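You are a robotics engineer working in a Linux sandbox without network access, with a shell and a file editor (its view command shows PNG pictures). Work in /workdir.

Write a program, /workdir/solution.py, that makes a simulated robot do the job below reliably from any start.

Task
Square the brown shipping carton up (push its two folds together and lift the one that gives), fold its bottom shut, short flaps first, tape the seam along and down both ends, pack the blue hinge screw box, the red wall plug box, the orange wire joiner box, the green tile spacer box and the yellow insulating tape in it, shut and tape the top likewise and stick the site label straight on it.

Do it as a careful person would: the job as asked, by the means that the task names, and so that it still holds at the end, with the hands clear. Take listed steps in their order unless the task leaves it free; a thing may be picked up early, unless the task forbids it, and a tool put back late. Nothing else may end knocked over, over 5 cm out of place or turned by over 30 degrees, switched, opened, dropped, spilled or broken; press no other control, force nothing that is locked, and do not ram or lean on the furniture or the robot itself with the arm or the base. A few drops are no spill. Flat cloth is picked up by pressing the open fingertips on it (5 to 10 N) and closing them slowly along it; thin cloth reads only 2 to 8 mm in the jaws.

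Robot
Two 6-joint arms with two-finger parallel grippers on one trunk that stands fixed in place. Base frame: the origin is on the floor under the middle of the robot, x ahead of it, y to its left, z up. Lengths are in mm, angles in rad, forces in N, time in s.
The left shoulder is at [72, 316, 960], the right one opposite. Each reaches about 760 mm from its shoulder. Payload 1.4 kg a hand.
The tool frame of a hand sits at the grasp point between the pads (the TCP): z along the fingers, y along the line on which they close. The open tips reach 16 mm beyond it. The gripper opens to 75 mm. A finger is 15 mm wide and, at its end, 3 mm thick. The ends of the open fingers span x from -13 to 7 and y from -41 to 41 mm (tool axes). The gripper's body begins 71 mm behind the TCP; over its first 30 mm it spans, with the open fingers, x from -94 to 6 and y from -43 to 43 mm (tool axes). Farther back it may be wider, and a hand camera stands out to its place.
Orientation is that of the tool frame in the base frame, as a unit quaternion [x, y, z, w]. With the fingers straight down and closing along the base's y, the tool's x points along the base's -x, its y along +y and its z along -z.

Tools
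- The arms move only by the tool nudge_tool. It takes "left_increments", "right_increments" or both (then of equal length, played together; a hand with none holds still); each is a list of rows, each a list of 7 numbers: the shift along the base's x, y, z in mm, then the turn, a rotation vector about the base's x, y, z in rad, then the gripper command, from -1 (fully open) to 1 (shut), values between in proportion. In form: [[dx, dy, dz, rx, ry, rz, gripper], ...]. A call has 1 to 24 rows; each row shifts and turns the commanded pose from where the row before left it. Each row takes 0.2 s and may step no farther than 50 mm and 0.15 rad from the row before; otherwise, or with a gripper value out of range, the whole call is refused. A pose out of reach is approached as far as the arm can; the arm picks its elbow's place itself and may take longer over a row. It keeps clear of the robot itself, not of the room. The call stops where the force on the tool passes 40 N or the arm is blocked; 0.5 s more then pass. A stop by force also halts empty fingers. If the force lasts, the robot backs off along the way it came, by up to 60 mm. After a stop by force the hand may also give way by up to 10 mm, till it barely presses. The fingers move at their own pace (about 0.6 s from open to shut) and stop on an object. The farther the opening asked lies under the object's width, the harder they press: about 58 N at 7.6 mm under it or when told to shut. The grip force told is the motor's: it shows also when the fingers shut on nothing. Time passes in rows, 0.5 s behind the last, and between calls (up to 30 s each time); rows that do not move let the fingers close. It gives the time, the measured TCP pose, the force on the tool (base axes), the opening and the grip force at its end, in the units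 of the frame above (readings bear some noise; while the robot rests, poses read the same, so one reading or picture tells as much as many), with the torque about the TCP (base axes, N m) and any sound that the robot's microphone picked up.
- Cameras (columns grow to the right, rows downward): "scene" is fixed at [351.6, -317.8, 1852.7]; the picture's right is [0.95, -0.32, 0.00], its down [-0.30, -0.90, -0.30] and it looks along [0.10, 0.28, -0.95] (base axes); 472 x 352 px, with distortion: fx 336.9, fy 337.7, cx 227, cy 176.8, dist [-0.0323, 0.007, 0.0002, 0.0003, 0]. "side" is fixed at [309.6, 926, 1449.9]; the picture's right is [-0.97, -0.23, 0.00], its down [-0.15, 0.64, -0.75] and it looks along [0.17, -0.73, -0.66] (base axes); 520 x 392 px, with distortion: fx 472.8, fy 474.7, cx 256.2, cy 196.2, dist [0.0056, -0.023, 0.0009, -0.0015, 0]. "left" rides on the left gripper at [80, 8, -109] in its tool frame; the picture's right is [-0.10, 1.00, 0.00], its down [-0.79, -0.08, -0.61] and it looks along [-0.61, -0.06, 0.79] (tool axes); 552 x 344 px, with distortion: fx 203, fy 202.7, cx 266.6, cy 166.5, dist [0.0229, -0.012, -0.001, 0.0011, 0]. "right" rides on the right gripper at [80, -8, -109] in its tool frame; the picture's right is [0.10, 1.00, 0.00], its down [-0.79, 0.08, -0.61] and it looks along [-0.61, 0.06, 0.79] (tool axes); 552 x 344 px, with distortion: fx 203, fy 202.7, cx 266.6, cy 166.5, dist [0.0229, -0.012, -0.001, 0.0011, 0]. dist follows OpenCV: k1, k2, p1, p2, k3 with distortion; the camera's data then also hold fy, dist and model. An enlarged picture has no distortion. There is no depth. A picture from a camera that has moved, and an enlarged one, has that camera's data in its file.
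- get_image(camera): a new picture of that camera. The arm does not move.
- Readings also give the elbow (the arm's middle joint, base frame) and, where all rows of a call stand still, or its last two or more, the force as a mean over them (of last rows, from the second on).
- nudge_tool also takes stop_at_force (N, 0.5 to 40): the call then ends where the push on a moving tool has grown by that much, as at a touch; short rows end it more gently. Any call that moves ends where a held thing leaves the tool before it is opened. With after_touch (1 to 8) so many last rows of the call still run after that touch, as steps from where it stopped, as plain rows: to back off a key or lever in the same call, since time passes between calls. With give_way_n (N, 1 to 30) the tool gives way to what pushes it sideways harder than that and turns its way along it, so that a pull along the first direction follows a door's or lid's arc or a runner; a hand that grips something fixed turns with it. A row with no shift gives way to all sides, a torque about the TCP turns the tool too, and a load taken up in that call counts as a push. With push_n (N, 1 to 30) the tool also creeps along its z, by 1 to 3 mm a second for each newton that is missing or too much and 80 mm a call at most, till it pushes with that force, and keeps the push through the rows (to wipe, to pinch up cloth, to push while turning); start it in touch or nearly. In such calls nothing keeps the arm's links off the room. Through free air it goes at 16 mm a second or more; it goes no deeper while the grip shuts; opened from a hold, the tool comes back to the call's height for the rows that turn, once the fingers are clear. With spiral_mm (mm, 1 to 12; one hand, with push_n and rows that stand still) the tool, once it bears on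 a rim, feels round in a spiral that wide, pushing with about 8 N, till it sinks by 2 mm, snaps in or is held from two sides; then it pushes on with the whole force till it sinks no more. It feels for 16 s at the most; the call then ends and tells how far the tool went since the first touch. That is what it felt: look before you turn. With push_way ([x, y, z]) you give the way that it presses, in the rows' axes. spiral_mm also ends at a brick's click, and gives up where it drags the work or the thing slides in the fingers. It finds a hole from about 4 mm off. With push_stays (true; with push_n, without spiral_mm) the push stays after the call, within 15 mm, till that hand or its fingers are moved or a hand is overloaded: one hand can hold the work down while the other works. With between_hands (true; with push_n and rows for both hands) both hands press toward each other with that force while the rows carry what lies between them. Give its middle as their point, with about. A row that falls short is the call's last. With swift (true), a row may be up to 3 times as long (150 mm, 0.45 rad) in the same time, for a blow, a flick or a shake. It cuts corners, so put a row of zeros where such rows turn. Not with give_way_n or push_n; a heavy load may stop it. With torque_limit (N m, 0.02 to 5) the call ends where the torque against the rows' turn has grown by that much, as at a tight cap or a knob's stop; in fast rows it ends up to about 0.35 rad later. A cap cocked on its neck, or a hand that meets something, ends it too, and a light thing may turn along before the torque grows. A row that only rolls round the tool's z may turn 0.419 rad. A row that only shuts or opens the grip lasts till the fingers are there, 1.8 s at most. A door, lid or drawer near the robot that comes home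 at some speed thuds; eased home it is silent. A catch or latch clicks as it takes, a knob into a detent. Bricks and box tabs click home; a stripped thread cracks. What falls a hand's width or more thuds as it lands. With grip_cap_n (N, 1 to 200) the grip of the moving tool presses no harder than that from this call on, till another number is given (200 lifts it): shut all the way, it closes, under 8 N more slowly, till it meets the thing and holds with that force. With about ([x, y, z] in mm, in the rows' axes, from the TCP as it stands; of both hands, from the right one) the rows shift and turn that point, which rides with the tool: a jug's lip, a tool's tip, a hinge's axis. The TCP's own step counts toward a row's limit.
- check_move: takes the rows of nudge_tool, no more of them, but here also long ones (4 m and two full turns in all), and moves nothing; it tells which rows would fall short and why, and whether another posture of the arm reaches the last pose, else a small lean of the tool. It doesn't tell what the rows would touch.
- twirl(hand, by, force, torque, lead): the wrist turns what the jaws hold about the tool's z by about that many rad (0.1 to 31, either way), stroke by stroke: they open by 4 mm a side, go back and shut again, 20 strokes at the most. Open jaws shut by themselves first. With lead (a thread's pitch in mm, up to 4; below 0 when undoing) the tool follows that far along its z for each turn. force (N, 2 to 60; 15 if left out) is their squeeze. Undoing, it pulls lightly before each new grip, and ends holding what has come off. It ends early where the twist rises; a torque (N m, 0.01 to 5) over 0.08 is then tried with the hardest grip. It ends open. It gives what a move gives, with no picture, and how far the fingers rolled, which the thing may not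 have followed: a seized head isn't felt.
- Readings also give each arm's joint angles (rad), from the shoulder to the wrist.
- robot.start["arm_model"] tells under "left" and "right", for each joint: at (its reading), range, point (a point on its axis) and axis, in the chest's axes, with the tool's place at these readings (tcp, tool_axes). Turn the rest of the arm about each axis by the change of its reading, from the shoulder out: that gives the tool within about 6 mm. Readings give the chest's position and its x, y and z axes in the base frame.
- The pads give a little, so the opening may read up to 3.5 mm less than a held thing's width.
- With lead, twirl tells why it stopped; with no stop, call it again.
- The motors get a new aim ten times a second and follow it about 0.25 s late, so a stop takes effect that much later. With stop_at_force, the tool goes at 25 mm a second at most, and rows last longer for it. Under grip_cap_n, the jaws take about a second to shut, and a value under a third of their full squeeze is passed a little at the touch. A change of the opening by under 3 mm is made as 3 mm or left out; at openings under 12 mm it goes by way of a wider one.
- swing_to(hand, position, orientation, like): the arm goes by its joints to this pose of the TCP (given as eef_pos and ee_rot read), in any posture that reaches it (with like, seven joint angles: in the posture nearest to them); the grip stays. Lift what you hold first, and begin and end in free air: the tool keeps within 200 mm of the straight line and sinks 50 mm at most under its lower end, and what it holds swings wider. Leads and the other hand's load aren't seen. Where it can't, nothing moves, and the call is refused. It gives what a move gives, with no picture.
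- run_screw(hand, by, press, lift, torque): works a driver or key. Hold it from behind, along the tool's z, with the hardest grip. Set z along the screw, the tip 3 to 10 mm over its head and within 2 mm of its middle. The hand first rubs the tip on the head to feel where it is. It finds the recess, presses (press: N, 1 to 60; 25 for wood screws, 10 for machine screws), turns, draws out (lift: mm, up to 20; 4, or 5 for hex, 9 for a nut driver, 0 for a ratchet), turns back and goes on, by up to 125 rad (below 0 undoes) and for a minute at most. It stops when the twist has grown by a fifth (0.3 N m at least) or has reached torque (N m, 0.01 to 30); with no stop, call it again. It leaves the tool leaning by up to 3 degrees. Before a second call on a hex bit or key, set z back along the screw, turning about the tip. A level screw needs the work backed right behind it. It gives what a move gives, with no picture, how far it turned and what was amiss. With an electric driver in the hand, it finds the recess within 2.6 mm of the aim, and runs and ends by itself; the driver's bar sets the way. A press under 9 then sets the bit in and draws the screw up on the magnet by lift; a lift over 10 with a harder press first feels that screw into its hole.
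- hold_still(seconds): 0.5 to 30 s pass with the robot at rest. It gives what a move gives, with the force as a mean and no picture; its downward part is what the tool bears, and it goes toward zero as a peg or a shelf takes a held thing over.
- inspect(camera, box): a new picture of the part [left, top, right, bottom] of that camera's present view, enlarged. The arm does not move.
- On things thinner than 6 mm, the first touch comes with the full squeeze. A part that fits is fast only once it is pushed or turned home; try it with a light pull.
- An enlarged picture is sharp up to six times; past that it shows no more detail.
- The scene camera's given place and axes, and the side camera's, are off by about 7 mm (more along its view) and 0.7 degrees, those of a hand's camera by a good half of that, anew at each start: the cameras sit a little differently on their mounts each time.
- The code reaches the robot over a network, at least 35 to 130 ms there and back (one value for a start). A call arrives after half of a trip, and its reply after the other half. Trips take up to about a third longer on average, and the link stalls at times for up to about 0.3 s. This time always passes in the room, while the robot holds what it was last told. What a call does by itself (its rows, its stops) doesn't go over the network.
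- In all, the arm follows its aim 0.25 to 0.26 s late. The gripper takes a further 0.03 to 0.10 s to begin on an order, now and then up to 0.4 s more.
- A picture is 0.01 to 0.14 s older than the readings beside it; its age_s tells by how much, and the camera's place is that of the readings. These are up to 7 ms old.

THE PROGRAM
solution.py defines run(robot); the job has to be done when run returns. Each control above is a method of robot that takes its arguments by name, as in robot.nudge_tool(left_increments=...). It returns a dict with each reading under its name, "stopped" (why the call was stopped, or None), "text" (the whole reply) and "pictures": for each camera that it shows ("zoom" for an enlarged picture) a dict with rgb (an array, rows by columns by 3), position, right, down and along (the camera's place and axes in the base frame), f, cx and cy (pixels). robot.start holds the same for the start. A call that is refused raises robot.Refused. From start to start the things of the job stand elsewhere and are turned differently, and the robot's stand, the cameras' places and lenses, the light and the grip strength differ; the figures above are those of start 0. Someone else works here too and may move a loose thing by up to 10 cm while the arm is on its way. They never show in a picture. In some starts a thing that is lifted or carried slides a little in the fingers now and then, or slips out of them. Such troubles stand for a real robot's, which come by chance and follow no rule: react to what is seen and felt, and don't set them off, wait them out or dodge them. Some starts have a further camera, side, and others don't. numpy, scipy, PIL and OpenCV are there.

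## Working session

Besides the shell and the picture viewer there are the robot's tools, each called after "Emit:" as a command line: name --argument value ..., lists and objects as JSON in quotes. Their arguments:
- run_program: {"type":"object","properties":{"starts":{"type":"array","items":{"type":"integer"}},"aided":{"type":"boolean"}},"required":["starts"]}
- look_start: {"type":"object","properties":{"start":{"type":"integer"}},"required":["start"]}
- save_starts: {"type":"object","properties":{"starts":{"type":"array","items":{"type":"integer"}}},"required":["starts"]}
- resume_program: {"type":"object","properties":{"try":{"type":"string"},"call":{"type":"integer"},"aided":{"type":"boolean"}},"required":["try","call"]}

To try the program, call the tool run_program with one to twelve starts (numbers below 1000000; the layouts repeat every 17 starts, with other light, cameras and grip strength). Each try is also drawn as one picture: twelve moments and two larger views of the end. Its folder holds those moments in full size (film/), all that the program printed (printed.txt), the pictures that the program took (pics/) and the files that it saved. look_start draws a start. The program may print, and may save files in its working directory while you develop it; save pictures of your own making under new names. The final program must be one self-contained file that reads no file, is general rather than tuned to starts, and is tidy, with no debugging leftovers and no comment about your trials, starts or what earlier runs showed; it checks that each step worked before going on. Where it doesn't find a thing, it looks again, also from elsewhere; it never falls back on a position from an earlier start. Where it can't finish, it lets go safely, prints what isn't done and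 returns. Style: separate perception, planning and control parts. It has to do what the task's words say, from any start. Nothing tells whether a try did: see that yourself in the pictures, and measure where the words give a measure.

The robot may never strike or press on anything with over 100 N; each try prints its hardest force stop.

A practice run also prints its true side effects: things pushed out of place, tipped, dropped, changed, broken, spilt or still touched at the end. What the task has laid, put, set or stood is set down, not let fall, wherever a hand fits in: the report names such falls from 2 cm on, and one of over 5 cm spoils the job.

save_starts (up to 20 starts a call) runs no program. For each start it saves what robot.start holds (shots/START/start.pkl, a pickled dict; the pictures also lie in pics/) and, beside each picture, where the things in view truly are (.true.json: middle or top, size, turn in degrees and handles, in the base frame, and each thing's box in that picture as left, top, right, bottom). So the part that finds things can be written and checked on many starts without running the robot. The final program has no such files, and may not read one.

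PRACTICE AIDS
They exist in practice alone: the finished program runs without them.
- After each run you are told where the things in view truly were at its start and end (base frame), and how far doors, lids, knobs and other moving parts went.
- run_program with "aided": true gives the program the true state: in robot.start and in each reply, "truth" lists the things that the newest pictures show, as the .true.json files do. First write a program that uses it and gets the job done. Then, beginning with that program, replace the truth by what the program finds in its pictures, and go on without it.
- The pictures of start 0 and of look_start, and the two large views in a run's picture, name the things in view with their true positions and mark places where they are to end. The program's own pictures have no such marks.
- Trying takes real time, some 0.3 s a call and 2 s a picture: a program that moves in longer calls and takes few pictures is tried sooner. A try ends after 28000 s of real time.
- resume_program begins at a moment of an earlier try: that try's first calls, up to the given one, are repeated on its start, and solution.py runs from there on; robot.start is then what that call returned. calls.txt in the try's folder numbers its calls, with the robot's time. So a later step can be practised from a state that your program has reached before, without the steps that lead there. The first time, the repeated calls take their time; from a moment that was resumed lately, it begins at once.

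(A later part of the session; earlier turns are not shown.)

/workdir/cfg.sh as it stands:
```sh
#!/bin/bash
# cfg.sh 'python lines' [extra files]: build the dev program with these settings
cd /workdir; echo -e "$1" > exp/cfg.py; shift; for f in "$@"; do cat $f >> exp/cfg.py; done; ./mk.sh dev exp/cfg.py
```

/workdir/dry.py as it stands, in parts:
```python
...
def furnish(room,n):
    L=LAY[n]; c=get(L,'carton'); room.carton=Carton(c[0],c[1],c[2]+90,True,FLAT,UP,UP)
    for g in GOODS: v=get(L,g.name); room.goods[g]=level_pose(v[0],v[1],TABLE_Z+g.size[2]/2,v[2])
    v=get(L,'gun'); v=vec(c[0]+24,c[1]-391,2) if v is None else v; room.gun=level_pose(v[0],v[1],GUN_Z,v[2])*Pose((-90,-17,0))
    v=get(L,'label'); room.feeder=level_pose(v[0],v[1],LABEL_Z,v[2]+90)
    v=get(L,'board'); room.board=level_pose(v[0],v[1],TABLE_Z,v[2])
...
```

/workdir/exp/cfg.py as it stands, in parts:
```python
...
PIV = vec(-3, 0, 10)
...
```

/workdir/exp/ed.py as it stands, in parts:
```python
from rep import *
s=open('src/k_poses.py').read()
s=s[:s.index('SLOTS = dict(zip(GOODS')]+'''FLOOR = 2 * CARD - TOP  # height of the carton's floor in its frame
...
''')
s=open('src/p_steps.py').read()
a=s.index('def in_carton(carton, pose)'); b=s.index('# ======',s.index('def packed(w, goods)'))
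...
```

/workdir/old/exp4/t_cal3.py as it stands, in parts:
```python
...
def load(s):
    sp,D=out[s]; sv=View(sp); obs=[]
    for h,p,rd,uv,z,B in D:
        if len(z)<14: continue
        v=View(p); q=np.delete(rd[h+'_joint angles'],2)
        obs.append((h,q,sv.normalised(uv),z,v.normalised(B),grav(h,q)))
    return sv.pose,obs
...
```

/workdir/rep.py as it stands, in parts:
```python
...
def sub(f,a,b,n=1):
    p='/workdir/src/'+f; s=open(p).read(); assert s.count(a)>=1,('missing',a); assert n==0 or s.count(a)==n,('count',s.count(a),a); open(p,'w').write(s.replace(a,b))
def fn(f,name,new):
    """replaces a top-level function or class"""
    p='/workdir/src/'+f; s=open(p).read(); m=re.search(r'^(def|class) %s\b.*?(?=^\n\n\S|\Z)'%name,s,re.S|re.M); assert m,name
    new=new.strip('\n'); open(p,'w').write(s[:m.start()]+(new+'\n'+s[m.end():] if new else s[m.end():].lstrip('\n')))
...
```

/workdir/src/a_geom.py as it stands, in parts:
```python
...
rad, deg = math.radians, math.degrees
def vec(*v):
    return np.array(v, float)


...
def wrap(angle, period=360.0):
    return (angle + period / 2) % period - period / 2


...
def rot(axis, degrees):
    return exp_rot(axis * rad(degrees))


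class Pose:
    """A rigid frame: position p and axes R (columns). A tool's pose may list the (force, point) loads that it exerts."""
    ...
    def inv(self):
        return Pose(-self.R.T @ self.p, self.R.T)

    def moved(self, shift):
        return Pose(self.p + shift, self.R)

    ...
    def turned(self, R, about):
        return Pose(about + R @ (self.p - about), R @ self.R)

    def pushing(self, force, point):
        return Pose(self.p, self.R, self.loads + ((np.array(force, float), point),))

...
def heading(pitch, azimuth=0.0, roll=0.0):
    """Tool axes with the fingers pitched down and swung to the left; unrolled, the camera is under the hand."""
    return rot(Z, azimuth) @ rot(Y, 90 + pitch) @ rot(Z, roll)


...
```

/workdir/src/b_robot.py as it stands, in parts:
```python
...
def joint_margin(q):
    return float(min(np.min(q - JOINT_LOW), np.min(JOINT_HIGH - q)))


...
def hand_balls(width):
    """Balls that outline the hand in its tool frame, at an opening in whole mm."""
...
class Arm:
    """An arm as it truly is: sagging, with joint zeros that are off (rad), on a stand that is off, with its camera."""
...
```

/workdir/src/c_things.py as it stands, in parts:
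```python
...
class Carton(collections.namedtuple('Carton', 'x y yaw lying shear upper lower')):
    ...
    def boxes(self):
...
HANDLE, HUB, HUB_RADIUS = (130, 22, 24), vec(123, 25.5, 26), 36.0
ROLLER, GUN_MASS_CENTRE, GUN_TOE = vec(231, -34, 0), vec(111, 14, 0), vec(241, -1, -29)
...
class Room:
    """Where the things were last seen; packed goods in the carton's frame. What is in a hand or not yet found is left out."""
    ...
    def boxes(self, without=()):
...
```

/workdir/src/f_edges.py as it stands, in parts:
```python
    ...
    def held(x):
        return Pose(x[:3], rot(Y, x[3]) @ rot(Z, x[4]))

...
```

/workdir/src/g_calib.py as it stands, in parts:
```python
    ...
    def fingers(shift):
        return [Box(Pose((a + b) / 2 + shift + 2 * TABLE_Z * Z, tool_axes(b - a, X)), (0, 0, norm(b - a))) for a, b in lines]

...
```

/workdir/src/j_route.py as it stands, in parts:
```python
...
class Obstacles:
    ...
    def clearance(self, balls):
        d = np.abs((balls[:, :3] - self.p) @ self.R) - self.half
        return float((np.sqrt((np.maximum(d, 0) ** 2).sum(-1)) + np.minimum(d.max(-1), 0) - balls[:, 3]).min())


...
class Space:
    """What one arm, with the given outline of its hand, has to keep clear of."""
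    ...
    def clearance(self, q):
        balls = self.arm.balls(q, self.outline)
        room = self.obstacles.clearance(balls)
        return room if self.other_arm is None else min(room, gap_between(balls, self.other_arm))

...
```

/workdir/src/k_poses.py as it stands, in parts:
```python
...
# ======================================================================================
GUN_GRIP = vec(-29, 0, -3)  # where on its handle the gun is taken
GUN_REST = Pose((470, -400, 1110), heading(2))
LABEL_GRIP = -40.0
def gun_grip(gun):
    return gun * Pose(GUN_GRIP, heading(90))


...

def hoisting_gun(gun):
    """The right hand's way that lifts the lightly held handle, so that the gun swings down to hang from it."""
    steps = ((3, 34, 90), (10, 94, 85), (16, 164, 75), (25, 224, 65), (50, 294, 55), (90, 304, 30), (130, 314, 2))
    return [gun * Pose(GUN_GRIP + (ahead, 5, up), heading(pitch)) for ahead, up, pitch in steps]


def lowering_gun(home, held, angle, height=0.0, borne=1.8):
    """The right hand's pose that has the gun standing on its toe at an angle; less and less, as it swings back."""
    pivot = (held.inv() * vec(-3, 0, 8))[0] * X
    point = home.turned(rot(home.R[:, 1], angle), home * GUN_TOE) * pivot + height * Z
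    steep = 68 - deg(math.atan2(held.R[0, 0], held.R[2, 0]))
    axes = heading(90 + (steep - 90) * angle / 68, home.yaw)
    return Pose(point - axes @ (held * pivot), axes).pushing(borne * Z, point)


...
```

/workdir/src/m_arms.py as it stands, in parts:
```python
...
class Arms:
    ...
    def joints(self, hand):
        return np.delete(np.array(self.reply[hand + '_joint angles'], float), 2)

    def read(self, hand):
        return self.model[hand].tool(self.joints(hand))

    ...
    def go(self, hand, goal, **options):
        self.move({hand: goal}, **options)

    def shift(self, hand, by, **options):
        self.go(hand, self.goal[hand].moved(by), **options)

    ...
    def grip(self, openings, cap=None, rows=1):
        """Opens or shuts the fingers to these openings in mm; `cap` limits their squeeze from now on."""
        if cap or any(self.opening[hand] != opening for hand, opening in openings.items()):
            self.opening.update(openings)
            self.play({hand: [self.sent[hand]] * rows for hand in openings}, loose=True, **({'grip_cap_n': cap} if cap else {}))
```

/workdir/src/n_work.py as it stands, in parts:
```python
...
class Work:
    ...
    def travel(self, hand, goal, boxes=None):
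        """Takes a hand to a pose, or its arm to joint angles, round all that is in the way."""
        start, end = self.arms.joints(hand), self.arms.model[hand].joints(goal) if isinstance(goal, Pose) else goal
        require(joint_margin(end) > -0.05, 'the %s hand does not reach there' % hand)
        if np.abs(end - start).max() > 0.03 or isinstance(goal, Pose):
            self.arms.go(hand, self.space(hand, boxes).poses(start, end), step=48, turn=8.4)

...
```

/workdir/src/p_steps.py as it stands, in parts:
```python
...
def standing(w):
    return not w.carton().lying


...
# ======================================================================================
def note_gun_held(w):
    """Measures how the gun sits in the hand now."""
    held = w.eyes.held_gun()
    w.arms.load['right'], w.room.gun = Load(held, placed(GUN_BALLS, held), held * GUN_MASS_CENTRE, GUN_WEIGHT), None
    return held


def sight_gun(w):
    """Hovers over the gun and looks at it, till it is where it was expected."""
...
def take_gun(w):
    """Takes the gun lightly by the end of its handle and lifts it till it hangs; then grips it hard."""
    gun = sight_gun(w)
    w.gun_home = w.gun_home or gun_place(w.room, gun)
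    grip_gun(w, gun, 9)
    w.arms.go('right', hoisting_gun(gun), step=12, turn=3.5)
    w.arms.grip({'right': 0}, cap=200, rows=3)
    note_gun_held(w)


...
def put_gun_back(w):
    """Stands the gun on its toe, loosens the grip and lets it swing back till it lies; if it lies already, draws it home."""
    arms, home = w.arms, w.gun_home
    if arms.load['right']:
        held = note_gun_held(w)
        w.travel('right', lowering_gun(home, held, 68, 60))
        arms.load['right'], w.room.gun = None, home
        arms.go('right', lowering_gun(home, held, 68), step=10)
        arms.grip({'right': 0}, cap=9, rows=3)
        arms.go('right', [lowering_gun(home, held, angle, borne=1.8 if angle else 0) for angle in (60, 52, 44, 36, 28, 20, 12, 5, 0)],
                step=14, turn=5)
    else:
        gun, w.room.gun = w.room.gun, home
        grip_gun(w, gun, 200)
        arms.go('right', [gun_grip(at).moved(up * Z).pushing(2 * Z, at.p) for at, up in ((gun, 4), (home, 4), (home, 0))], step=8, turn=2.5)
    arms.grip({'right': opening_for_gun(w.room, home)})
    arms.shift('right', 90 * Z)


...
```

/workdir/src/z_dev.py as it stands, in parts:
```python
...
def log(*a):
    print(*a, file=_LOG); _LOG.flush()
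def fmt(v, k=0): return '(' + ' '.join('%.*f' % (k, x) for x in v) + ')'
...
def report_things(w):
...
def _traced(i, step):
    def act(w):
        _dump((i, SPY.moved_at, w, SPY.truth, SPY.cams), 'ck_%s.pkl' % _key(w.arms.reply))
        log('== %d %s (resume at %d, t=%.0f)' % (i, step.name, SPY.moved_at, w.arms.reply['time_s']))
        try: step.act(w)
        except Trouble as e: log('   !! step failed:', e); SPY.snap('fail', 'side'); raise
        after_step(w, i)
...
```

```bash
cd /workdir && cat src/b_robot.py | sed -n 1,112p; cat src/j_route.py
```

```text
# ======================================================================================
# MODELS: the robot (each arm has six joints: yaw, three pitches, wrist swing, roll)
# ======================================================================================
HANDS = ('left', 'right')
SIDE = {'left': 1.0, 'right': -1.0}
OTHER = {'left': 'right', 'right': 'left'}
UPPER_ARM, FOREARM, FOREARM_BEND = 264.0, math.hypot(245, 60), math.atan2(60, 245)
WRIST_LINK, TCP_FROM_WRIST = 74.0, vec(44.0, 0, 166.3)
JOINT_LOW = vec(-2.57, -1.52, FOREARM_BEND + 0.12, -1.52, 0.1, -2.045)
JOINT_HIGH = vec(3.0, 2.04, 3.04, 1.52, 3.04, 2.045)
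JOINT_STIFFNESS = vec(80, 80, 80, 10, 10, 10)  # N m / rad
TIP = vec(-2, 0, 16)                           # middle of the shut fingertips, in the tool frame
MOUNT = {'left': Pose((80.1, 7.9, -109.1), exp_rot((-0.4967, -0.5475, 1.6014))),
         'right': Pose((80.1, -7.9, -109.1), exp_rot((-0.5334, -0.484, 1.4153)))}
TRUNK = [Box(Pose((60, 0, 870)), (160, 800, 100)), Box(Pose((40, 0, 1100)), (100, 100, 500))]


def arm_base(hand):
    return vec(60, 300 * SIDE[hand], 960)


def ideal_arm(hand, q):
    """A point on each joint's axis, each axis, and the tool pose, as the robot reckons them at joints q."""
    s = SIDE[hand]
    base = exp_rot(-s * q[0] * Z)
    upper, fore, link = (base @ exp_rot(pitch * Y) for pitch in np.cumsum(q[1:4]) - (0, math.pi / 2, math.pi / 2))
    shoulder = arm_base(hand) + 20 * base[:, 0]
    elbow = shoulder + UPPER_ARM * upper[:, 2]
    pitch = elbow + fore @ vec(245, 0, 60)
    wrist = pitch + WRIST_LINK * link[:, 0]
    R = link @ exp_rot(s * (q[4] - math.pi / 2) * Z) @ exp_rot(-s * q[5] * X) @ np.column_stack([-Z, Y, X])
    axes = np.array([-s * Z, base[:, 1], base[:, 1], base[:, 1], s * link[:, 2], -s * R[:, 2]])
    return np.array([arm_base(hand), shoulder, elbow, pitch, wrist, wrist]), axes, Pose(wrist + R @ TCP_FROM_WRIST, R)


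def ideal_joints(hand, pose):
    """The inverse of ideal_arm; toward a pose that is too far, the arm is stretched straight."""
    s = SIDE[hand]
    wrist = pose.p - pose.R @ TCP_FROM_WRIST - arm_base(hand)
    yaw = math.atan2(wrist[1], wrist[0])
    R = exp_rot(-yaw * Z) @ pose.R
    pitch, swing, roll = math.atan2(-R[2, 2], R[0, 2]), math.asin(np.clip(R[1, 2], -1, 1)), math.atan2(R[1, 0], R[1, 1])
    out, up = math.hypot(*wrist[:2]) - 20 - WRIST_LINK * math.cos(pitch), wrist[2] + WRIST_LINK * math.sin(pitch)
    bend = math.acos(np.clip((out ** 2 + up ** 2 - UPPER_ARM ** 2 - FOREARM ** 2) / (2 * UPPER_ARM * FOREARM), -1, 1))
    shoulder = math.atan2(out, up) - math.atan2(FOREARM * math.sin(bend), UPPER_ARM + FOREARM * math.cos(bend))
    elbow = bend + FOREARM_BEND
    return vec(-s * yaw, shoulder, elbow, wrap(pitch - shoulder - elbow + math.pi / 2, 2 * math.pi), math.pi / 2 + s * swing, -s * roll)


def joint_margin(q):
    return float(min(np.min(q - JOINT_LOW), np.min(JOINT_HIGH - q)))


@functools.lru_cache(maxsize=None)
def hand_balls(width):
    """Balls that outline the hand in its tool frame, at an opening in whole mm."""
    parts = []
    for s in (-1, 1):
        inner, outer = s * (width / 2 + 1.5), s * (width / 2 + 25)
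        for tip, root in (((4, inner, 14), (4, inner, -68)), ((4, inner, 14), (4, outer, -60)),
                          ((-9, inner, 14), (-25, inner, -22)), ((-25, inner, -22), (-88, inner, -66)),
                          ((-9, inner, 14), (-40, outer, -62)), ((4, outer, -62), (-88, outer, -66))):
            parts.append(beads(tip, root, 1.5, 9))
        parts += [beads((-4, s * 33, -84), (-84, s * 33, -84), 12, 16)]
    parts += [beads((x, -17, -84), (x, 17, -84), 12, 17) for x in (-4, -84)]
    parts += [beads((-44, 0, -110), (-44, 0, -166), 33, 20), beads((0, 0, -135), (80, 0, -130), 8, 12),
              beads((88, -8, -124), (88, 8, -124), 20, 16)]
    return np.vstack(parts)


class Arm:
    """An arm as it truly is: sagging, with joint zeros that are off (rad), on a stand that is off, with its camera."""

    def __init__(self, hand, zeros=0.0, stand_shift=0.0, stand_turn=0.0, mount=None):
        self.hand, self.zeros, self.mount = hand, zeros, mount or MOUNT[hand]
        turn = exp_rot(vec(-2 * SIDE[hand], -23, -4 * SIDE[hand]) / 1000 + stand_turn)
        self.stand = Pose().turned(turn, arm_base(hand)).moved(vec(5, 0, -2) + stand_shift)

    def unread(self, q):
        """By how much the joints stand beyond their readings."""
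        wrist = 1.9 * math.sin(q[1] + q[2] + q[3])
        elbow = wrist + 5.2 * math.sin(q[1] + q[2] - FOREARM_BEND)
        shoulder = elbow + 8 * math.sin(q[1])
        return self.zeros + vec(0, 0.8 * shoulder, 1.1 * elbow, 2.5 * wrist, 0, 0) / 1000

    def tool(self, q):
        return self.stand * ideal_arm(self.hand, q + self.unread(q))[2]

    def joints(self, pose):
        q = ideal_joints(self.hand, self.stand.inv() * pose)
        return q - self.unread(q)

    def margin(self, poses):
        return min(joint_margin(self.joints(pose)) for pose in poses)

    def balls(self, q, outline):
        """Balls round the arm's links and round the hand, whose outline is given in the tool frame."""
        (_, shoulder, elbow, pitch, wrist, _), axes, tool = ideal_arm(self.hand, q + self.unread(q))
        motor = wrist + 55 * SIDE[self.hand] * axes[4]
        bracket = elbow + 60 * exp_rot(-(math.pi / 2 - FOREARM_BEND) * axes[2]) @ unit(pitch - elbow)
        links = ((0.7 * shoulder + 0.3 * elbow, elbow, 46, 45), (elbow, bracket, 56, 30), (bracket, pitch, 56, 40), (elbow, pitch, 50, 60),
                 (pitch, motor, 40, 35), (wrist, motor, 36, 30))
        return placed(np.vstack([placed(outline, tool)] + [beads(*link) for link in links]), self.stand)

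    def command(self, pose):
        """The aim to give the robot so that the soft arm rests at the pose while it exerts the pose's loads."""
        q = self.joints(pose)
        points, axes, _ = ideal_arm(self.hand, q)
        torque = sum(np.cross(axes, point - points) @ force / 1000 for force, point in pose.loads)
        return ideal_arm(self.hand, np.clip(q + torque / JOINT_STIFFNESS, JOINT_LOW, JOINT_HIGH))[2]


# ======================================================================================
# PLANNING: clearance and free routes
# ======================================================================================
LEVER = vec(520, 520, 420, 280, 200, 90)  # mm that the hand moves, at most, for 1 rad of each joint
ROUTE_LOW, ROUTE_HIGH = vec(-1.4, -1, 0.45, -1.44, 0.3, -1.96), vec(1.4, 1.5, 2.7, 1.44, 2.84, 1.96)


class Obstacles:
    """Many boxes, measured against in one go."""

    def __init__(self, boxes):
        self.R = np.array([box.pose.R for box in boxes])
        self.p = np.array([box.pose.p for box in boxes])[:, None]
        self.half = np.array([box.half for box in boxes])[:, None]

    def clearance(self, balls):
        d = np.abs((balls[:, :3] - self.p) @ self.R) - self.half
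        return float((np.sqrt((np.maximum(d, 0) ** 2).sum(-1)) + np.minimum(d.max(-1), 0) - balls[:, 3]).min())


def gap_between(a, b):
    return float((cdist(a[:, :3], b[:, :3]) - a[:, 3:] - b[:, 3]).min())


class Space:
    """What one arm, with the given outline of its hand, has to keep clear of."""

    def __init__(self, arm, outline, boxes, other_arm=None):
        self.arm, self.outline, self.boxes, self.other_arm = arm, outline, boxes, other_arm
        self.obstacles = Obstacles(list(boxes) + TRUNK + [TABLE])

    def clearance(self, q):
        balls = self.arm.balls(q, self.outline)
        room = self.obstacles.clearance(balls)
        return room if self.other_arm is None else min(room, gap_between(balls, self.other_arm))

    def ease(self, pose, enough):
        """The clearance at a tool pose, up to `enough`, less a penalty where a joint is near its end."""
        q = self.arm.joints(pose)
        strain = max(0.0, 0.1 - joint_margin(q))
        return -100 * strain - 50 if strain > 0.1 else min(self.clearance(q), enough) - 100 * strain

    def route(self, start, goal, wanted=25.0):
        """Joint waypoints from start to goal; near a tight end the route only has to gain room."""
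        ends = [(q, self.clearance(q)) for q in (start, goal)]
        rng = np.random.default_rng(1)

        def length(a, b):
            return norm((a - b) * LEVER)

        def reach(a, b):
            """The share of the straight way from a to b that is free."""
            t, last, whole = 0.0, 0.0, max(length(a, b), 1e-6)
            while last < 1:
                q = a + t * (b - a)
                spare = self.clearance(q) - min([wanted] + [c - 2 + 0.05 * length(q, end) for end, c in ends])
                if spare < 0:
                    break
                t, last = min(1.0, t + max(8.0, 0.6 * spare) / whole), t
            return last

        def grow(tree, target):
            """Extends the tree's nearest branch toward the target; True when it gets there."""
            branch = tree[int(np.argmin(np.linalg.norm((np.array([b[-1] for b in tree]) - target) * LEVER, axis=1)))]
            share = reach(branch[-1], target)
            if share > 0:
                tree.append(branch + [branch[-1] + (share if share == 1 else 0.8 * share) * (target - branch[-1])])
            return share == 1

        def shortened(path):
            for _ in range(60):
                i, j = sorted(rng.integers(0, len(path) - 1, 2))
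                whole = rng.random() < 0.5
                a, b = (path[i], path[j + 1]) if whole else (path[k] + rng.random() * (path[k + 1] - path[k]) for k in (i, j))
                if i < j and reach(a, b) == 1:
                    path = path[:i + 1] + ([] if whole else [a, b]) + path[j + 1:]
            return path

        if reach(start, goal) == 1:
            return [goal]
        trees = [[[start]], [[goal]]]
        low, high = np.min([ROUTE_LOW, start, goal], 0), np.max([ROUTE_HIGH, start, goal], 0)
        above = [self.arm.joints(self.arm.tool(q).moved(up * Z).backed(back))
                 for up, back in ((70, 0), (50, 60), (150, 0), (130, 80)) for q in (start, goal)]
        for turn in range(1200):
            own, other = trees[turn % 2], trees[1 - turn % 2]
            centre = own[rng.integers(len(own))][-1] if rng.random() < 0.6 else start + rng.random() * (goal - start)
            target = above[turn] if turn < len(above) else centre + rng.normal(size=6) * rng.uniform(20, 130) / LEVER.clip(250)
            grow(own, np.clip(target, low, high))
            if grow(other, own[-1][-1]):
                return shortened(trees[0][-1] + trees[1][-1][-2::-1])[1:]
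        require(wanted > 10, 'no free way for the %s arm' % self.arm.hand)
        return self.route(start, goal, wanted - 8)

    def poses(self, start, goal):
        """The route as tool poses, about a row apart."""
        poses = []
        for q in self.route(start, goal):
            a, b = self.arm.tool(start), self.arm.tool(q)
            n = math.ceil(max(norm(a.p - b.p) / 36, a.angle_to(b) / 7, np.abs(q - start).max() / 0.14, 1))
            poses += [self.arm.tool(start + (q - start) * (i + 1) / n) for i in range(n)]
            start = q
        return poses

    def way_out(self, pose):
        """Where a short, straight move from a tight place leads that gains room the soonest."""
        ways = [unit(way) for way in itertools.product((-1, 0, 1), (-1, 0, 1), (0, 0.4, 1)) if any(way)] + [-pose.R[:, 2]]
        way = max(ways, key=lambda way: sum(self.ease(pose.moved(far * way), 20) / far for far in range(5, 55, 5)))
        return pose.moved(50 * way)

    def way_up(self, pose, rise):
        """Tool poses that lead up out of a narrow place, each as free as a small sidestep can make it."""
        rng, path = np.random.default_rng(2), [pose]
        while path[-1].p[2] < pose.p[2] + rise:
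            above = path[-1].moved(12 * Z)
            steps = np.vstack([np.zeros(6), rng.normal(size=(50, 6)) * (2.5, 2.5, 0, 0.025, 0.025, 0.01)])
            trials = [(above.turned(exp_rot(step[3:]), above.p).moved(step[:3]), norm(step / (1, 1, 1, 0.01, 0.01, 0.01))) for step in steps]
            path.append(max(trials, key=lambda trial: self.ease(trial[0], 14) - 0.15 * trial[1])[0])
        return path

    def viewpoint(self, lens, points, normal, seed):
        """A tool pose from which the hand's camera has points on a face in plain sight, squarely and near."""
        rng, centre, found = np.random.default_rng(seed), points.mean(0), []
        for _ in range(4000):
            axes, way = heading(rng.uniform(15, 110), rng.uniform(-90, 90)), unit(normal + 0.5 * Z + 0.5 * rng.normal(size=3))
            distance = rng.uniform(220, 480)
            pose = Pose(centre + distance * way - axes @ self.arm.mount.p, axes)
            view = lens.seen_from(pose * self.arm.mount)
            if view.inside(view.project(points), 15).all() and self.arm.margin([pose]) > 0.15:
                found.append((np.dot(way, normal) / math.sqrt(distance), len(found), pose))
        for _, _, pose in sorted(found, reverse=True):
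            hidden = np.vstack([placed(self.outline[self.outline[:, 2] > -100], pose), self.other_arm])
            if self.clearance(self.arm.joints(pose)) > 30 and in_sight(pose * self.arm.mount.p, points, self.boxes, hidden).all():
                return pose
        raise Trouble('the %s hand has no place to look from' % self.arm.hand)
```

```bash
cd /workdir && export OMP_NUM_THREADS=1 && cat > exp/t6.py <<'E'
import sys; sys.argv=sys.argv[:1]
src=open('/workdir/dry.py').read().split('class Fake')[0]; exec(src)
arm=Arm('right'); PIV=vec(-3,0,10)
def tilting(gun,angle,pitch):
    point = gun.turned(rot(gun.R[:, 1], angle), gun * GUN_TOE) * vec(-26, 0, -7)
    axes = heading(pitch, gun.yaw)
    return Pose(point - axes @ PIV, axes)
for n in range(17):
    room=Room(); furnish(room,n); g=room.gun; sp=Space(arm,hand_balls(22),room.boxes(without=('gun','carton')))
    out=[]
    for a in (70,60,50,40,30,20,10):
        ok=[p for p in range(-20,95,3) if joint_margin(arm.joints(tilting(g,a,p)))>0.05 and sp.clearance(arm.joints(tilting(g,a,p)))>8]
        out.append('%d:%s'%(a,(ok[0],ok[-1]) if ok else None))
    print(n,g.p[:2],'%.0f'%g.yaw,*out)
E
python3 exp/t6.py
```

```text
0 [ 455. -311.] 2 70:(-14, 55) 60:(-8, 67) 50:(-5, 76) 40:(1, 85) 30:(7, 94) 20:(16, 94) 10:(22, 94)
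1 [ 405. -361.] 2 70:(-11, 64) 60:(-8, 73) 50:(-2, 82) 40:(4, 91) 30:(10, 94) 20:(19, 94) 10:(28, 94)
2 [ 337. -365.] -7 70:(-8, 73) 60:(-5, 82) 50:(-2, 91) 40:(13, 94) 30:(25, 94) 20:(34, 94) 10:(58, 94)
3 [ 444. -417.] 10 70:(-14, 55) 60:(-8, 67) 50:(-5, 76) 40:(1, 85) 30:(4, 94) 20:(10, 94) 10:(22, 94)
4 [ 473. -249.] -2 70:(-14, 52) 60:(-11, 61) 50:(-5, 73) 40:(1, 82) 30:(7, 91) 20:(13, 94) 10:(22, 94)
5 [ 305. -411.] 2 70:(-8, 76) 60:(-5, 85) 50:(1, 94) 40:(13, 94) 30:(22, 94) 20:(67, 94) 10:(79, 94)
6 [ 316. -368.] 2 70:(-8, 76) 60:(-5, 85) 50:(4, 94) 40:(16, 94) 30:(25, 94) 20:(61, 94) 10:(73, 94)
7 [ 405. -368.] -5 70:(-11, 64) 60:(-8, 73) 50:(-2, 82) 40:(4, 91) 30:(10, 94) 20:(19, 94) 10:(28, 94)
8 [ 405. -411.] 2 70:(-11, 61) 60:(-8, 73) 50:(-2, 82) 40:(1, 91) 30:(7, 94) 20:(16, 94) 10:(28, 94)
9 [ 443. -326.] -9 70:(-14, 58) 60:(-8, 67) 50:(-2, 79) 40:(1, 88) 30:(7, 94) 20:(16, 94) 10:(22, 94)
10 [ 300. -412.] 0 70:(-8, 79) 60:(-5, 85) 50:(1, 94) 40:(13, 94) 30:(49, 94) 20:(67, 94) 10:(82, 94)
11 [ 355. -411.] 2 70:(-8, 70) 60:(-5, 79) 50:(-2, 88) 40:(4, 94) 30:(13, 94) 20:(22, 94) 10:(31, 94)
12 [ 312. -290.] 2 70:(-8, 79) 60:(-5, 85) 50:(7, 94) 40:(19, 94) 30:(31, 94) 20:(64, 94) 10:(76, 94)
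13 [ 305. -411.] 2 70:(-8, 76) 60:(-5, 85) 50:(1, 94) 40:(13, 94) 30:(22, 94) 20:(67, 94) 10:(79, 94)
14 [ 328. -426.] 2 70:(-8, 73) 60:(-5, 82) 50:(-2, 91) 40:(4, 94) 30:(16, 94) 20:(25, 94) 10:(31, 94)
15 [ 433. -373.] 0 70:(-11, 58) 60:(-8, 70) 50:(-2, 79) 40:(1, 88) 30:(7, 94) 20:(16, 94) 10:(22, 94)
16 [ 455. -361.] 2 70:(-14, 55) 60:(-8, 64) 50:(-5, 76) 40:(1, 85) 30:(7, 94) 20:(13, 94) 10:(22, 94)
```

```bash
cd /workdir && export OMP_NUM_THREADS=1 && cat rep.py && python3 - <<'E'
from rep import *
sub('src/k_poses.py',"GUN_GRIP = vec(-29, 0, -3)  # where on its handle the gun is taken\n",
"""GUN_GRIP = vec(-29, 0, 3)  # where on its handle the gun is taken
PADS = vec(-3, 0, 9)       # where in the tool frame it pivots between the fingers
# The gun's slope, standing on its toe, and the hand's pitch. While the gun is steep, the hand must not turn: it would drag the toe along.
GUN_SWING = ((0, 90), (4, 90), (11, 88), (19, 80), (26, 70), (33, 55), (39, 36), (45, 19), (52, 9), (60, 2), (69, -3))
""")
fn('src/k_poses.py','hoisting_gun','''def tilting_gun(lying, pivot, slope, pitch, borne):
    """The right hand's pose that has the gun, which pivots about a point of its own, raised on its toe."""
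    point, axes = lying.turned(rot(lying.R[:, 1], slope), lying * GUN_TOE) * pivot, heading(pitch, lying.yaw)
    return Pose(point - axes @ PADS, axes).pushing(borne * Z, point)


def hoisting_gun(gun):
    """The right hand's way that raises the lightly held handle and turns under it, till the gun hangs from the fingers."""
    return [tilting_gun(gun, gun.inv() * gun_grip(gun) * PADS, slope, pitch, 2.3 + slope / 60) for slope, pitch in GUN_SWING[1:]]
''')
fn('src/k_poses.py','lowering_gun','''def lowering_gun(home, held):
    """The way back: the hand's pose that stands the gun on its toe, and those that lay it down."""
    pivot, bend = held.inv() * PADS, deg(math.atan2(held.R[0, 0], held.R[2, 0]))
    first = min(max(64 - bend, -4), 12)
    swing = [(slope, max(pitch, first)) for slope, pitch in GUN_SWING[::-1] if slope < bend + first - 3]
    return (tilting_gun(home, pivot, bend + first, first, 0),
            [tilting_gun(home, (pivot[0], 0, pivot[2] * slope / 69), slope, pitch, 0.6 * (slope > 0)) for slope, pitch in swing])
''')
E
grep -n "def heading" -A8 src/*.py; sed -n '/^def touch/,/^$/p' src/k_poses.py
```

```text
"""helpers for editing the sources"""
import re
def sub(f,a,b,n=1):
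    p='/workdir/src/'+f; s=open(p).read(); assert s.count(a)>=1,('missing',a); assert n==0 or s.count(a)==n,('count',s.count(a),a); open(p,'w').write(s.replace(a,b))
def fn(f,name,new):
    """replaces a top-level function or class"""
    p='/workdir/src/'+f; s=open(p).read(); m=re.search(r'^(def|class) %s\b.*?(?=^\n\n\S|\Z)'%name,s,re.S|re.M); assert m,name
    new=new.strip('\n'); open(p,'w').write(s[:m.start()]+(new+'\n'+s[m.end():] if new else s[m.end():].lstrip('\n')))
def meth(f,name,new):
    p='/workdir/src/'+f; s=open(p).read(); ms=list(re.finditer(r'^    def %s\(.*?(?=^\n    def |^\n    @|^\n\n\S|\Z)'%name,s,re.S|re.M)); assert len(ms)==1,name; m=ms[0]
    new=new.strip('\n'); open(p,'w').write(s[:m.start()]+(new+'\n'+s[m.end():] if new else s[m.end()+1:]))
src/a_geom.py:124:def heading(pitch, azimuth=0.0, roll=0.0):
src/a_geom.py-125-    """Tool axes with the fingers pitched down and swung to the left; unrolled, the camera is under the hand."""
src/a_geom.py-126-    return rot(Z, azimuth) @ rot(Y, 90 + pitch) @ rot(Z, roll)
src/a_geom.py-127-
src/a_geom.py-128-
src/a_geom.py-129-def corners(size):
src/a_geom.py-130-    return np.array(list(itertools.product((-0.5, 0.5), repeat=3))) * size
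src/a_geom.py-131-
src/a_geom.py-132-
def touch(frame, point, axes, force=(0, 0, 0), tip=TIP):
    """The tool pose that has `tip` at a point and pushes there with a force; all three are given in the frame."""
    return (frame * Pose(vec(*point) - axes @ tip, axes)).pushing(frame.R @ force, frame * point)
Traceback (most recent call last):
  File "<stdin>", line 2, in <module>
  File "/workdir/rep.py", line 4, in sub
    p='/workdir/src/'+f; s=open(p).read(); assert s.count(a)>=1,('missing',a); assert n==0 or s.count(a)==n,('count',s.count(a),a); open(p,'w').write(s.replace(a,b))
                           ~~~~^^^
FileNotFoundError: [Errno 2] No such file or directory: '/workdir/src/src/k_poses.py'
```

```bash
cd /workdir && export OMP_NUM_THREADS=1 && python3 - <<'E'
from rep import *
sub('k_poses.py',"GUN_GRIP = vec(-29, 0, -3)  # where on its handle the gun is taken\n",
"""GUN_GRIP = vec(-29, 0, 3)  # where on its handle the gun is taken
PADS = vec(-3, 0, 9)       # where in the tool frame it pivots between the fingers
# The gun's slope, raised on its toe, and the hand's pitch. While the gun is steep the hand hardly turns, lest it drag the toe along.
GUN_SWING = ((0, 90), (4, 90), (11, 88), (19, 80), (26, 70), (33, 55), (39, 36), (45, 19), (52, 9), (60, 2), (69, -3))
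""")
fn('k_poses.py','hoisting_gun','''def tilting_gun(lying, pivot, slope, pitch, borne):
    """The right hand's pose that has the gun, which pivots about a point of its own, raised on its toe."""
    point, axes = lying.turned(rot(lying.R[:, 1], slope), lying * GUN_TOE) * pivot, heading(pitch, lying.yaw)
    return Pose(point - axes @ PADS, axes).pushing(borne * Z, point)


def hoisting_gun(gun):
    """The right hand's way that raises the lightly held handle and turns under it, till the gun hangs from the fingers."""
    return [tilting_gun(gun, gun.inv() * gun_grip(gun) * PADS, slope, pitch, 2.3 + slope / 60) for slope, pitch in GUN_SWING[1:]]
''')
fn('k_poses.py','lowering_gun','''def lowering_gun(home, held):
    """The way back: the hand's pose that stands the gun on its toe, and those that lay it down."""
    pivot, bend = held.inv() * PADS, deg(math.atan2(held.R[0, 0], held.R[2, 0]))
    first = np.clip(64 - bend, -4, 12)
    return (tilting_gun(home, pivot, bend + first, first, 0),
            [tilting_gun(home, (pivot[0], 0, np.interp(slope, (0, 60), (-4, pivot[2]))), slope, max(pitch, first), 0.6)
             for slope, pitch in GUN_SWING[::-1] if slope < bend + first - 3])
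''')
sub('p_steps.py','''    w.arms.go('right', hoisting_gun(gun), step=12, turn=3.5)
    w.arms.grip({'right': 0}, cap=200, rows=3)
    note_gun_held(w)
''','''    w.arms.go('right', hoisting_gun(gun), step=14, turn=5)
    w.arms.grip({'right': 0}, cap=200, rows=3)
    w.arms.shift('right', 40 * Z)
    note_gun_held(w)
''')
sub('p_steps.py','''        held = note_gun_held(w)
        w.travel('right', lowering_gun(home, held, 68, 60))
        arms.load['right'], w.room.gun = None, home
        arms.go('right', lowering_gun(home, held, 68), step=10)
        arms.grip({'right': 0}, cap=9, rows=3)
        arms.go('right', [lowering_gun(home, held, angle, borne=1.8 if angle else 0) for angle in (60, 52, 44, 36, 28, 20, 12, 5, 0)],
                step=14, turn=5)
''','''        standing, swing = lowering_gun(home, note_gun_held(w))
        w.travel('right', standing.moved(50 * Z))
        arms.go('right', standing, step=12)
        arms.load['right'], w.room.gun = None, home
        arms.grip({'right': 0}, cap=PUT_CAP, rows=3)
        arms.go('right', swing, step=14, turn=5)
''')
sub('p_steps.py','def note_gun_held(w):','PUT_CAP = 14\n\n\ndef note_gun_held(w):')
E
cat > exp/g11.py <<'E'
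LAST_STEP = 0
def hstr(h): return 'x %.0f zc %.1f pitch %.0f' % (h.p[0], h.p[2] - h.p[0] * h.R[2, 0] / h.R[0, 0], -deg(math.atan2(h.R[2, 0], h.R[0, 0])))
def after_step(w, i):
    global PUT_CAP
    A = w.arms; report_things(w)
    for PUT_CAP in (14, 10, 18, 14, 24):
        take_gun(w); h1 = A.load['right'].pose; home = w.gun_home
        w.travel('right', GUN_REST)
        held = note_gun_held(w)
        put_gun_back(w)
        g = sight_gun(w)
        log('RESULT cap %d: %s | %s | off home %s %.1f' % (PUT_CAP, hstr(h1), hstr(held), fmt(g * HUB - home * HUB), wrap(g.yaw - home.yaw)))
E
sed -i 's/^Eyes.held_gun=.*/Eyes.held_gun=lambda s:Pose((21,0,15),rot(Y,-float(__import__("os").environ.get("HP",20))))/' dry.py
for hp in 14 27; do HP=$hp ./dry.py -s 10 10 2>&1 | tail -40 | cut -c1-170; done
```

```text
10 carton:4 ro L12:-3
calls/robot s/cpu 0:50/124/5 1:50/123/4 2:50/122/4
calls/robot s/cpu 0:51/124/5 1:51/123/4 2:50/121/4
```

```bash
cd /workdir && export OMP_NUM_THREADS=1 && tail -32 dry.py | cut -c1-260; (HP=14 ./dry.py $(seq 3 16) -s 10 10 > /tmp/d1 2>&1 &  HP=27 ./dry.py $(seq 3 16) -s 10 10 > /tmp/d2 2>&1; wait); cut -c1-200 /tmp/d1 /tmp/d2
```

```text
    if MODELS:
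        M=pickle.load(open('/workdir/exp/models.pkl','rb')); m=M[(n+int(MODELS[0]))%len(M)]
        for h in HANDS: W.arms.model[h].__dict__.update(zeros=m[h][0],stand=Pose(*m[h][1]))
    if SEED:
        rng=np.random.default_rng(int(SEED[0])+n)
        for h in HANDS:
            e=rng.normal(size=15)*ARM_DOUBT; W.arms.model[h]=Arm(h,e[:6],e[6:9],e[9:12])
    for i,step in enumerate(STEPS):
        if i==0 or RANGE and not int(RANGE[0])<=i<=int(RANGE[1]): continue
        if RANGE and i==int(RANGE[0]) and i>3: W.room.carton=Carton(*SITE,0,False,0,UP if i in(4,5,13,14,19,20) else FOLDED if i in(11,26) else (52,52,84,84),FOLDED if i>11 else UP)
        CUR=next((g for g in GOODS if g.name in step.name),None)
        try:
            ACTED[0]=False
            for k in range(3):
                if step.done(W) or k and not CUR: break
                step.act(W); ACTED[0]=True
                if k: NOTES.append('second go')
        except Exception as e:
            NOTES.append('FAIL %s: %s'%(step.name,' '.join(traceback.format_exc().split())[-200:] if not isinstance(e,Trouble) else e)); 
            if not CUR: break
            W.arms.load['left']=None; W.room.goods.pop(CUR,None); W.room.packed[CUR]=slots(CUR)[0]
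        if i==1 and V: NOTES.append('flat at %s from %s'%(np.round(W.room.carton[:3]),LAY[n]['carton'] if 'carton' in LAY[n] else get(LAY[n],'carton')))
        ALL[n]+=['%d %s'%(i,x) for x in NOTES]; NOTES=[]
    ALL[n]+=NOTES
    STAT.append('%d:%d/%.0f/%.0f'%(n,f.n,f.t,time.time()-t0))
G=collections.defaultdict(list)
for n,notes in ALL.items():
    for x in dict.fromkeys(notes):
        m=re.match(r'(.*) (-?\d+)$',x); G[m.group(1) if m else x].append((n,int(m.group(2))) if m else (n,None))
for k,v in sorted(G.items(),key=lambda kv:int((re.match(r'\d+',kv[0]) or [99])[0])):
    print(k,'all %s'%min((b for a,b in v),key=lambda b:b or 0) if len({a for a,b in v})==len(ALL)>2 else ' '.join('L%d'%a+('' if b is None else ':%d'%b) for a,b in v))
print('calls/robot s/cpu',' '.join(STAT[:3]))
10 carton:4 ro L12:-3
calls/robot s/cpu 3:50/123/5 4:50/125/5 5:50/123/4
calls/robot s/cpu 3:51/123/5 4:51/125/5 5:51/122/4
```

```bash
cd /workdir && sed -i "s/        except Trouble as e: log('   !! step failed:', e); SPY.snap('fail', 'side'); raise/        except Trouble as e: log('   !! step failed:', e); w.room.carton and SPY.snap('fail', 'side', size=700); raise/" src/z_dev.py && ./cfg.sh "TRIES=1" exp/g11.py && tail -5 solution.py
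```

```text
        w.travel('right', GUN_REST)
        held = note_gun_held(w)
        put_gun_back(w)
        g = sight_gun(w)
        log('RESULT cap %d: %s | %s | off home %s %.1f' % (PUT_CAP, hstr(h1), hstr(held), fmt(g * HUB - home * HUB), wrap(g.yaw - home.yaw)))
```

Emit:
run_program --starts '[2,3,5,6,8,9,11,12,13,14,15,16]' --aided true

```text
start 2: the program ran to its end; ended at 154 s after 140 calls; force stops 0; side effects: none; picture: runs/074_start2/film.png
truly, at the start (base frame, mm): brown shipping carton middle [465.0, 7.0, 742.0], turned -100.0 degrees; blue hinge screw box middle [430.0, 344.0, 759.0], turned 139.0 degrees; brown shipping carton inside top [421.0, 15.0, 828.0], turned -100.0 degrees; red wall plug box middle [298.0, 207.0, 760.0], turned 111.0 degrees; orange wire joiner box middle [410.0, 226.0, 758.0], turned 11.0 degrees; green tile spacer box middle [541.0, 203.0, 757.0], turned -175.0 degrees; yellow insulating tape middle [597.0, 291.0, 749.0], turned 1.0 degrees; site label middle [363.0, -529.0, 815.0], turned -84.0 degrees; brown shipping carton back bottom flap middle [343.0, -143.0, 752.0], turned to 0.0 degrees (shut 90.0, open 0.0); brown shipping carton left bottom flap middle [383.0, 58.0, 749.0], turned to 0.0 degrees (shut 90.0, open 0.0); brown shipping carton right bottom flap middle [340.0, -179.0, 745.0], turned to -0.0 degrees (shut 90.0, open 0.0); brown shipping carton front bottom flap middle [373.0, 24.0, 742.0], turned to 0.0 degrees (shut 90.0, open 0.0); brown shipping carton back wall middle [435.0, -160.0, 752.0], turned to 178.0 degrees (shut 90.0, open 0.0); brown shipping carton left wall middle [471.0, 42.0, 749.0], turned to 2.0 degrees (shut 90.0, open 0.0); brown shipping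 carton right wall middle [429.0, -195.0, 745.0], turned to 2.0 degrees (shut 90.0, open 0.0); brown shipping carton back top flap middle [527.0, -176.0, 752.0], turned to 0.0 degrees (shut 90.0, open 0.0)
truly, at the end (base frame, mm): brown shipping carton middle [465.0, 7.0, 742.0], turned -100.0 degrees; blue hinge screw box middle [430.0, 344.0, 759.0], turned 139.0 degrees; brown shipping carton inside top [421.0, 15.0, 828.0], turned -100.0 degrees; red wall plug box middle [298.0, 207.0, 760.0], turned 111.0 degrees; orange wire joiner box middle [410.0, 226.0, 758.0], turned 11.0 degrees; green tile spacer box middle [541.0, 203.0, 757.0], turned -175.0 degrees; yellow insulating tape middle [597.0, 291.0, 749.0], turned 1.0 degrees; site label middle [363.0, -529.0, 815.0], turned -84.0 degrees; label feeder middle [389.0, -526.0, 777.0], turned -84.0 degrees; red tape gun middle [448.0, -401.0, 789.0], turned -23.0 degrees
truly, parts that move: brown shipping carton back bottom flap turns from 90 (shut) to 0 (open) degrees: 0 at the start, 0 to 0 on the way, 0 at the end; brown shipping carton left bottom flap turns from 90 (shut) to 0 (open) degrees: 0 at the start, 0 to 0 on the way, 0 at the end; brown shipping carton right bottom flap turns from 90 (shut) to 0 (open) degrees: -0 at the start, -0 to -0 on the way, -0 at the end; brown shipping carton front bottom flap turns from 90 (shut) to 0 (open) degrees: 0 at the start, 0 to 0 on the way, 0 at the end; brown shipping carton back wall turns from 90 (shut) to 0 (open) degrees: 178 at the start, 178 to 178 on the way, 178 at the end; brown shipping carton left wall turns from 90 (shut) to 0 (open) degrees: 2 at the start, 2 to 2 on the way, 2 at the end; brown shipping carton right wall turns from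 90 (shut) to 0 (open) degrees: 2 at the start, 2 to 2 on the way, 2 at the end; brown shipping carton back top flap turns from 90 (shut) to 0 (open) degrees: 0 at the start, 0 to 0 on the way, 0 at the end
reached the end, cpu 21

start 3: the program ran to its end; ended at 324 s after 338 calls; force stops 0; side effects: none; picture: runs/074_start3/film.png
truly, at the start (base frame, mm): brown shipping carton middle [405.0, -25.0, 742.0], turned -73.0 degrees; blue hinge screw box middle [632.0, 261.0, 759.0], turned 175.0 degrees; brown shipping carton inside top [362.0, -38.0, 828.0], turned -73.0 degrees; red wall plug box middle [317.0, 290.0, 760.0], turned 79.0 degrees; orange wire joiner box middle [415.0, 285.0, 758.0], turned -32.0 degrees; green tile spacer box middle [428.0, 180.0, 757.0], turned 72.0 degrees; yellow insulating tape middle [676.0, 352.0, 749.0], turned 29.0 degrees; site label middle [512.0, -556.0, 815.0], turned -129.0 degrees; brown shipping carton left wall middle [395.0, 9.0, 749.0], turned to 2.0 degrees (shut 90.0, open 0.0); brown shipping carton left top flap middle [481.0, 35.0, 749.0], turned to 0.0 degrees (shut 90.0, open 0.0); brown shipping carton left bottom flap middle [309.0, -18.0, 749.0], turned to 0.0 degrees (shut 90.0, open 0.0); brown shipping carton front top flap middle [495.0, 3.0, 742.0], turned to 0.0 degrees (shut 90.0, open 0.0); brown shipping carton right bottom flap middle [380.0, -247.0, 745.0], turned to -0.0 degrees (shut 90.0, open 0.0); brown shipping carton front bottom flap middle [315.0, -53.0, 742.0], turned to 0.0 degrees (shut 90.0, open 0.0); brown shipping carton back bottom flap middle [366.0, -215.0, 752.0], turned to 0.0 degrees (shut 90.0, open 0.0); red tape gun middle [530.0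, -385.0, 769.0], turned 10.0 degrees
truly, at the end (base frame, mm): brown shipping carton middle [405.0, -25.0, 742.0], turned -73.0 degrees; blue hinge screw box middle [632.0, 261.0, 759.0], turned 175.0 degrees; brown shipping carton inside top [362.0, -38.0, 828.0], turned -73.0 degrees; red wall plug box middle [317.0, 290.0, 760.0], turned 79.0 degrees; orange wire joiner box middle [415.0, 285.0, 758.0], turned -32.0 degrees; green tile spacer box middle [428.0, 180.0, 757.0], turned 72.0 degrees; yellow insulating tape middle [676.0, 352.0, 749.0], turned 29.0 degrees; site label middle [510.0, -559.0, 815.0], turned -128.0 degrees; label feeder middle [531.0, -575.0, 777.0], turned -128.0 degrees; brown shipping carton back bottom flap middle [366.0, -215.0, 752.0], turned to 0.0 degrees (shut 90.0, open 0.0)
truly, parts that move: brown shipping carton left wall turns from 90 (shut) to 0 (open) degrees: 2 at the start, 2 to 2 on the way, 2 at the end; brown shipping carton left top flap turns from 90 (shut) to 0 (open) degrees: 0 at the start, 0 to 0 on the way, 0 at the end; brown shipping carton left bottom flap turns from 90 (shut) to 0 (open) degrees: 0 at the start, 0 to 0 on the way, 0 at the end; brown shipping carton front top flap turns from 90 (shut) to 0 (open) degrees: 0 at the start, 0 to 0 on the way, 0 at the end; brown shipping carton right bottom flap turns from 90 (shut) to 0 (open) degrees: -0 at the start, -0 to -0 on the way, -0 at the end; brown shipping carton front bottom flap turns from 90 (shut) to 0 (open) degrees: 0 at the start, 0 to 0 on the way, 0 at the end; brown shipping carton back bottom flap turns from 90 (shut) to 0 (open) degrees: 0 at the start, 0 to 0 on the way, 0 at the end; brown shipping carton back wall turns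 from 90 (shut) to 0 (open) degrees: 178 at the start, 178 to 178 on the way, 178 at the end
reached the end, cpu 26

start 5: the program ran to its end; ended at 203 s after 200 calls; force stops 0; side effects: none; picture: runs/074_start5/film.png
truly, at the start (base frame, mm): brown shipping carton middle [370.0, 0.0, 742.0], turned -90.0 degrees; blue hinge screw box middle [293.0, 357.0, 759.0], turned 36.0 degrees; brown shipping carton inside top [325.0, 0.0, 828.0], turned -90.0 degrees; red wall plug box middle [255.0, 186.0, 760.0], turned 117.0 degrees; orange wire joiner box middle [459.0, 380.0, 758.0], turned -22.0 degrees; green tile spacer box middle [366.0, 179.0, 757.0], turned -135.0 degrees; yellow insulating tape middle [540.0, 229.0, 749.0], turned -3.0 degrees; site label middle [290.0, -515.0, 815.0], turned -90.0 degrees; brown shipping carton back bottom flap middle [276.0, -170.0, 752.0], turned to 0.0 degrees (shut 90.0, open 0.0); brown shipping carton back wall middle [370.0, -170.0, 752.0], turned to 178.0 degrees (shut 90.0, open 0.0); brown shipping carton front bottom flap middle [276.0, 0.0, 742.0], turned to 0.0 degrees (shut 90.0, open 0.0); brown shipping carton left bottom flap middle [280.0, 35.0, 749.0], turned to 0.0 degrees (shut 90.0, open 0.0); brown shipping carton left wall middle [370.0, 35.0, 749.0], turned to 2.0 degrees (shut 90.0, open 0.0); brown shipping carton back top flap middle [464.0, -170.0, 752.0], turned to 0.0 degrees (shut 90.0, open 0.0); brown shipping carton front top flap middle [464.0, 0.0, 742.0], turned to 0.0 degrees (shut 90.0, open 0.0); brown shipping carton left top flap middle [460.0, 35.0, 749.0], turned to 0.0 degrees (shut 90.0, open 0.0)
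truly, at the end (base frame, mm): blue hinge screw box middle [293.0, 357.0, 759.0], turned 36.0 degrees; brown shipping carton inside top [325.0, 0.0, 828.0], turned -90.0 degrees; red wall plug box middle [255.0, 186.0, 760.0], turned 117.0 degrees; orange wire joiner box middle [459.0, 380.0, 758.0], turned -22.0 degrees; green tile spacer box middle [366.0, 179.0, 757.0], turned -135.0 degrees; yellow insulating tape middle [540.0, 229.0, 749.0], turned -3.0 degrees; site label middle [290.0, -515.0, 815.0], turned -90.0 degrees; label feeder middle [316.0, -515.0, 777.0], turned -90.0 degrees; red tape gun middle [435.0, -406.0, 789.0], turned -32.0 degrees
truly, parts that move: brown shipping carton back bottom flap turns from 90 (shut) to 0 (open) degrees: 0 at the start, 0 to 0 on the way, 0 at the end; brown shipping carton back wall turns from 90 (shut) to 0 (open) degrees: 178 at the start, 178 to 178 on the way, 178 at the end; brown shipping carton front bottom flap turns from 90 (shut) to 0 (open) degrees: 0 at the start, 0 to 0 on the way, 0 at the end; brown shipping carton left bottom flap turns from 90 (shut) to 0 (open) degrees: 0 at the start, 0 to 0 on the way, 0 at the end; brown shipping carton left wall turns from 90 (shut) to 0 (open) degrees: 2 at the start, 2 to 2 on the way, 2 at the end; brown shipping carton back top flap turns from 90 (shut) to 0 (open) degrees: 0 at the start, 0 to 0 on the way, 0 at the end; brown shipping carton front top flap turns from 90 (shut) to 0 (open) degrees: 0 at the start, 0 to 0 on the way, 0 at the end; brown shipping carton left top flap turns from 90 (shut) to 0 (open) degrees: 0 at the start, 0 to 0 on the way, 0 at the end
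reached the end, cpu 22

start 6: the program ran to its end; ended at 303 s after 321 calls; force stops 0; side effects: none; picture: runs/074_start6/film.png
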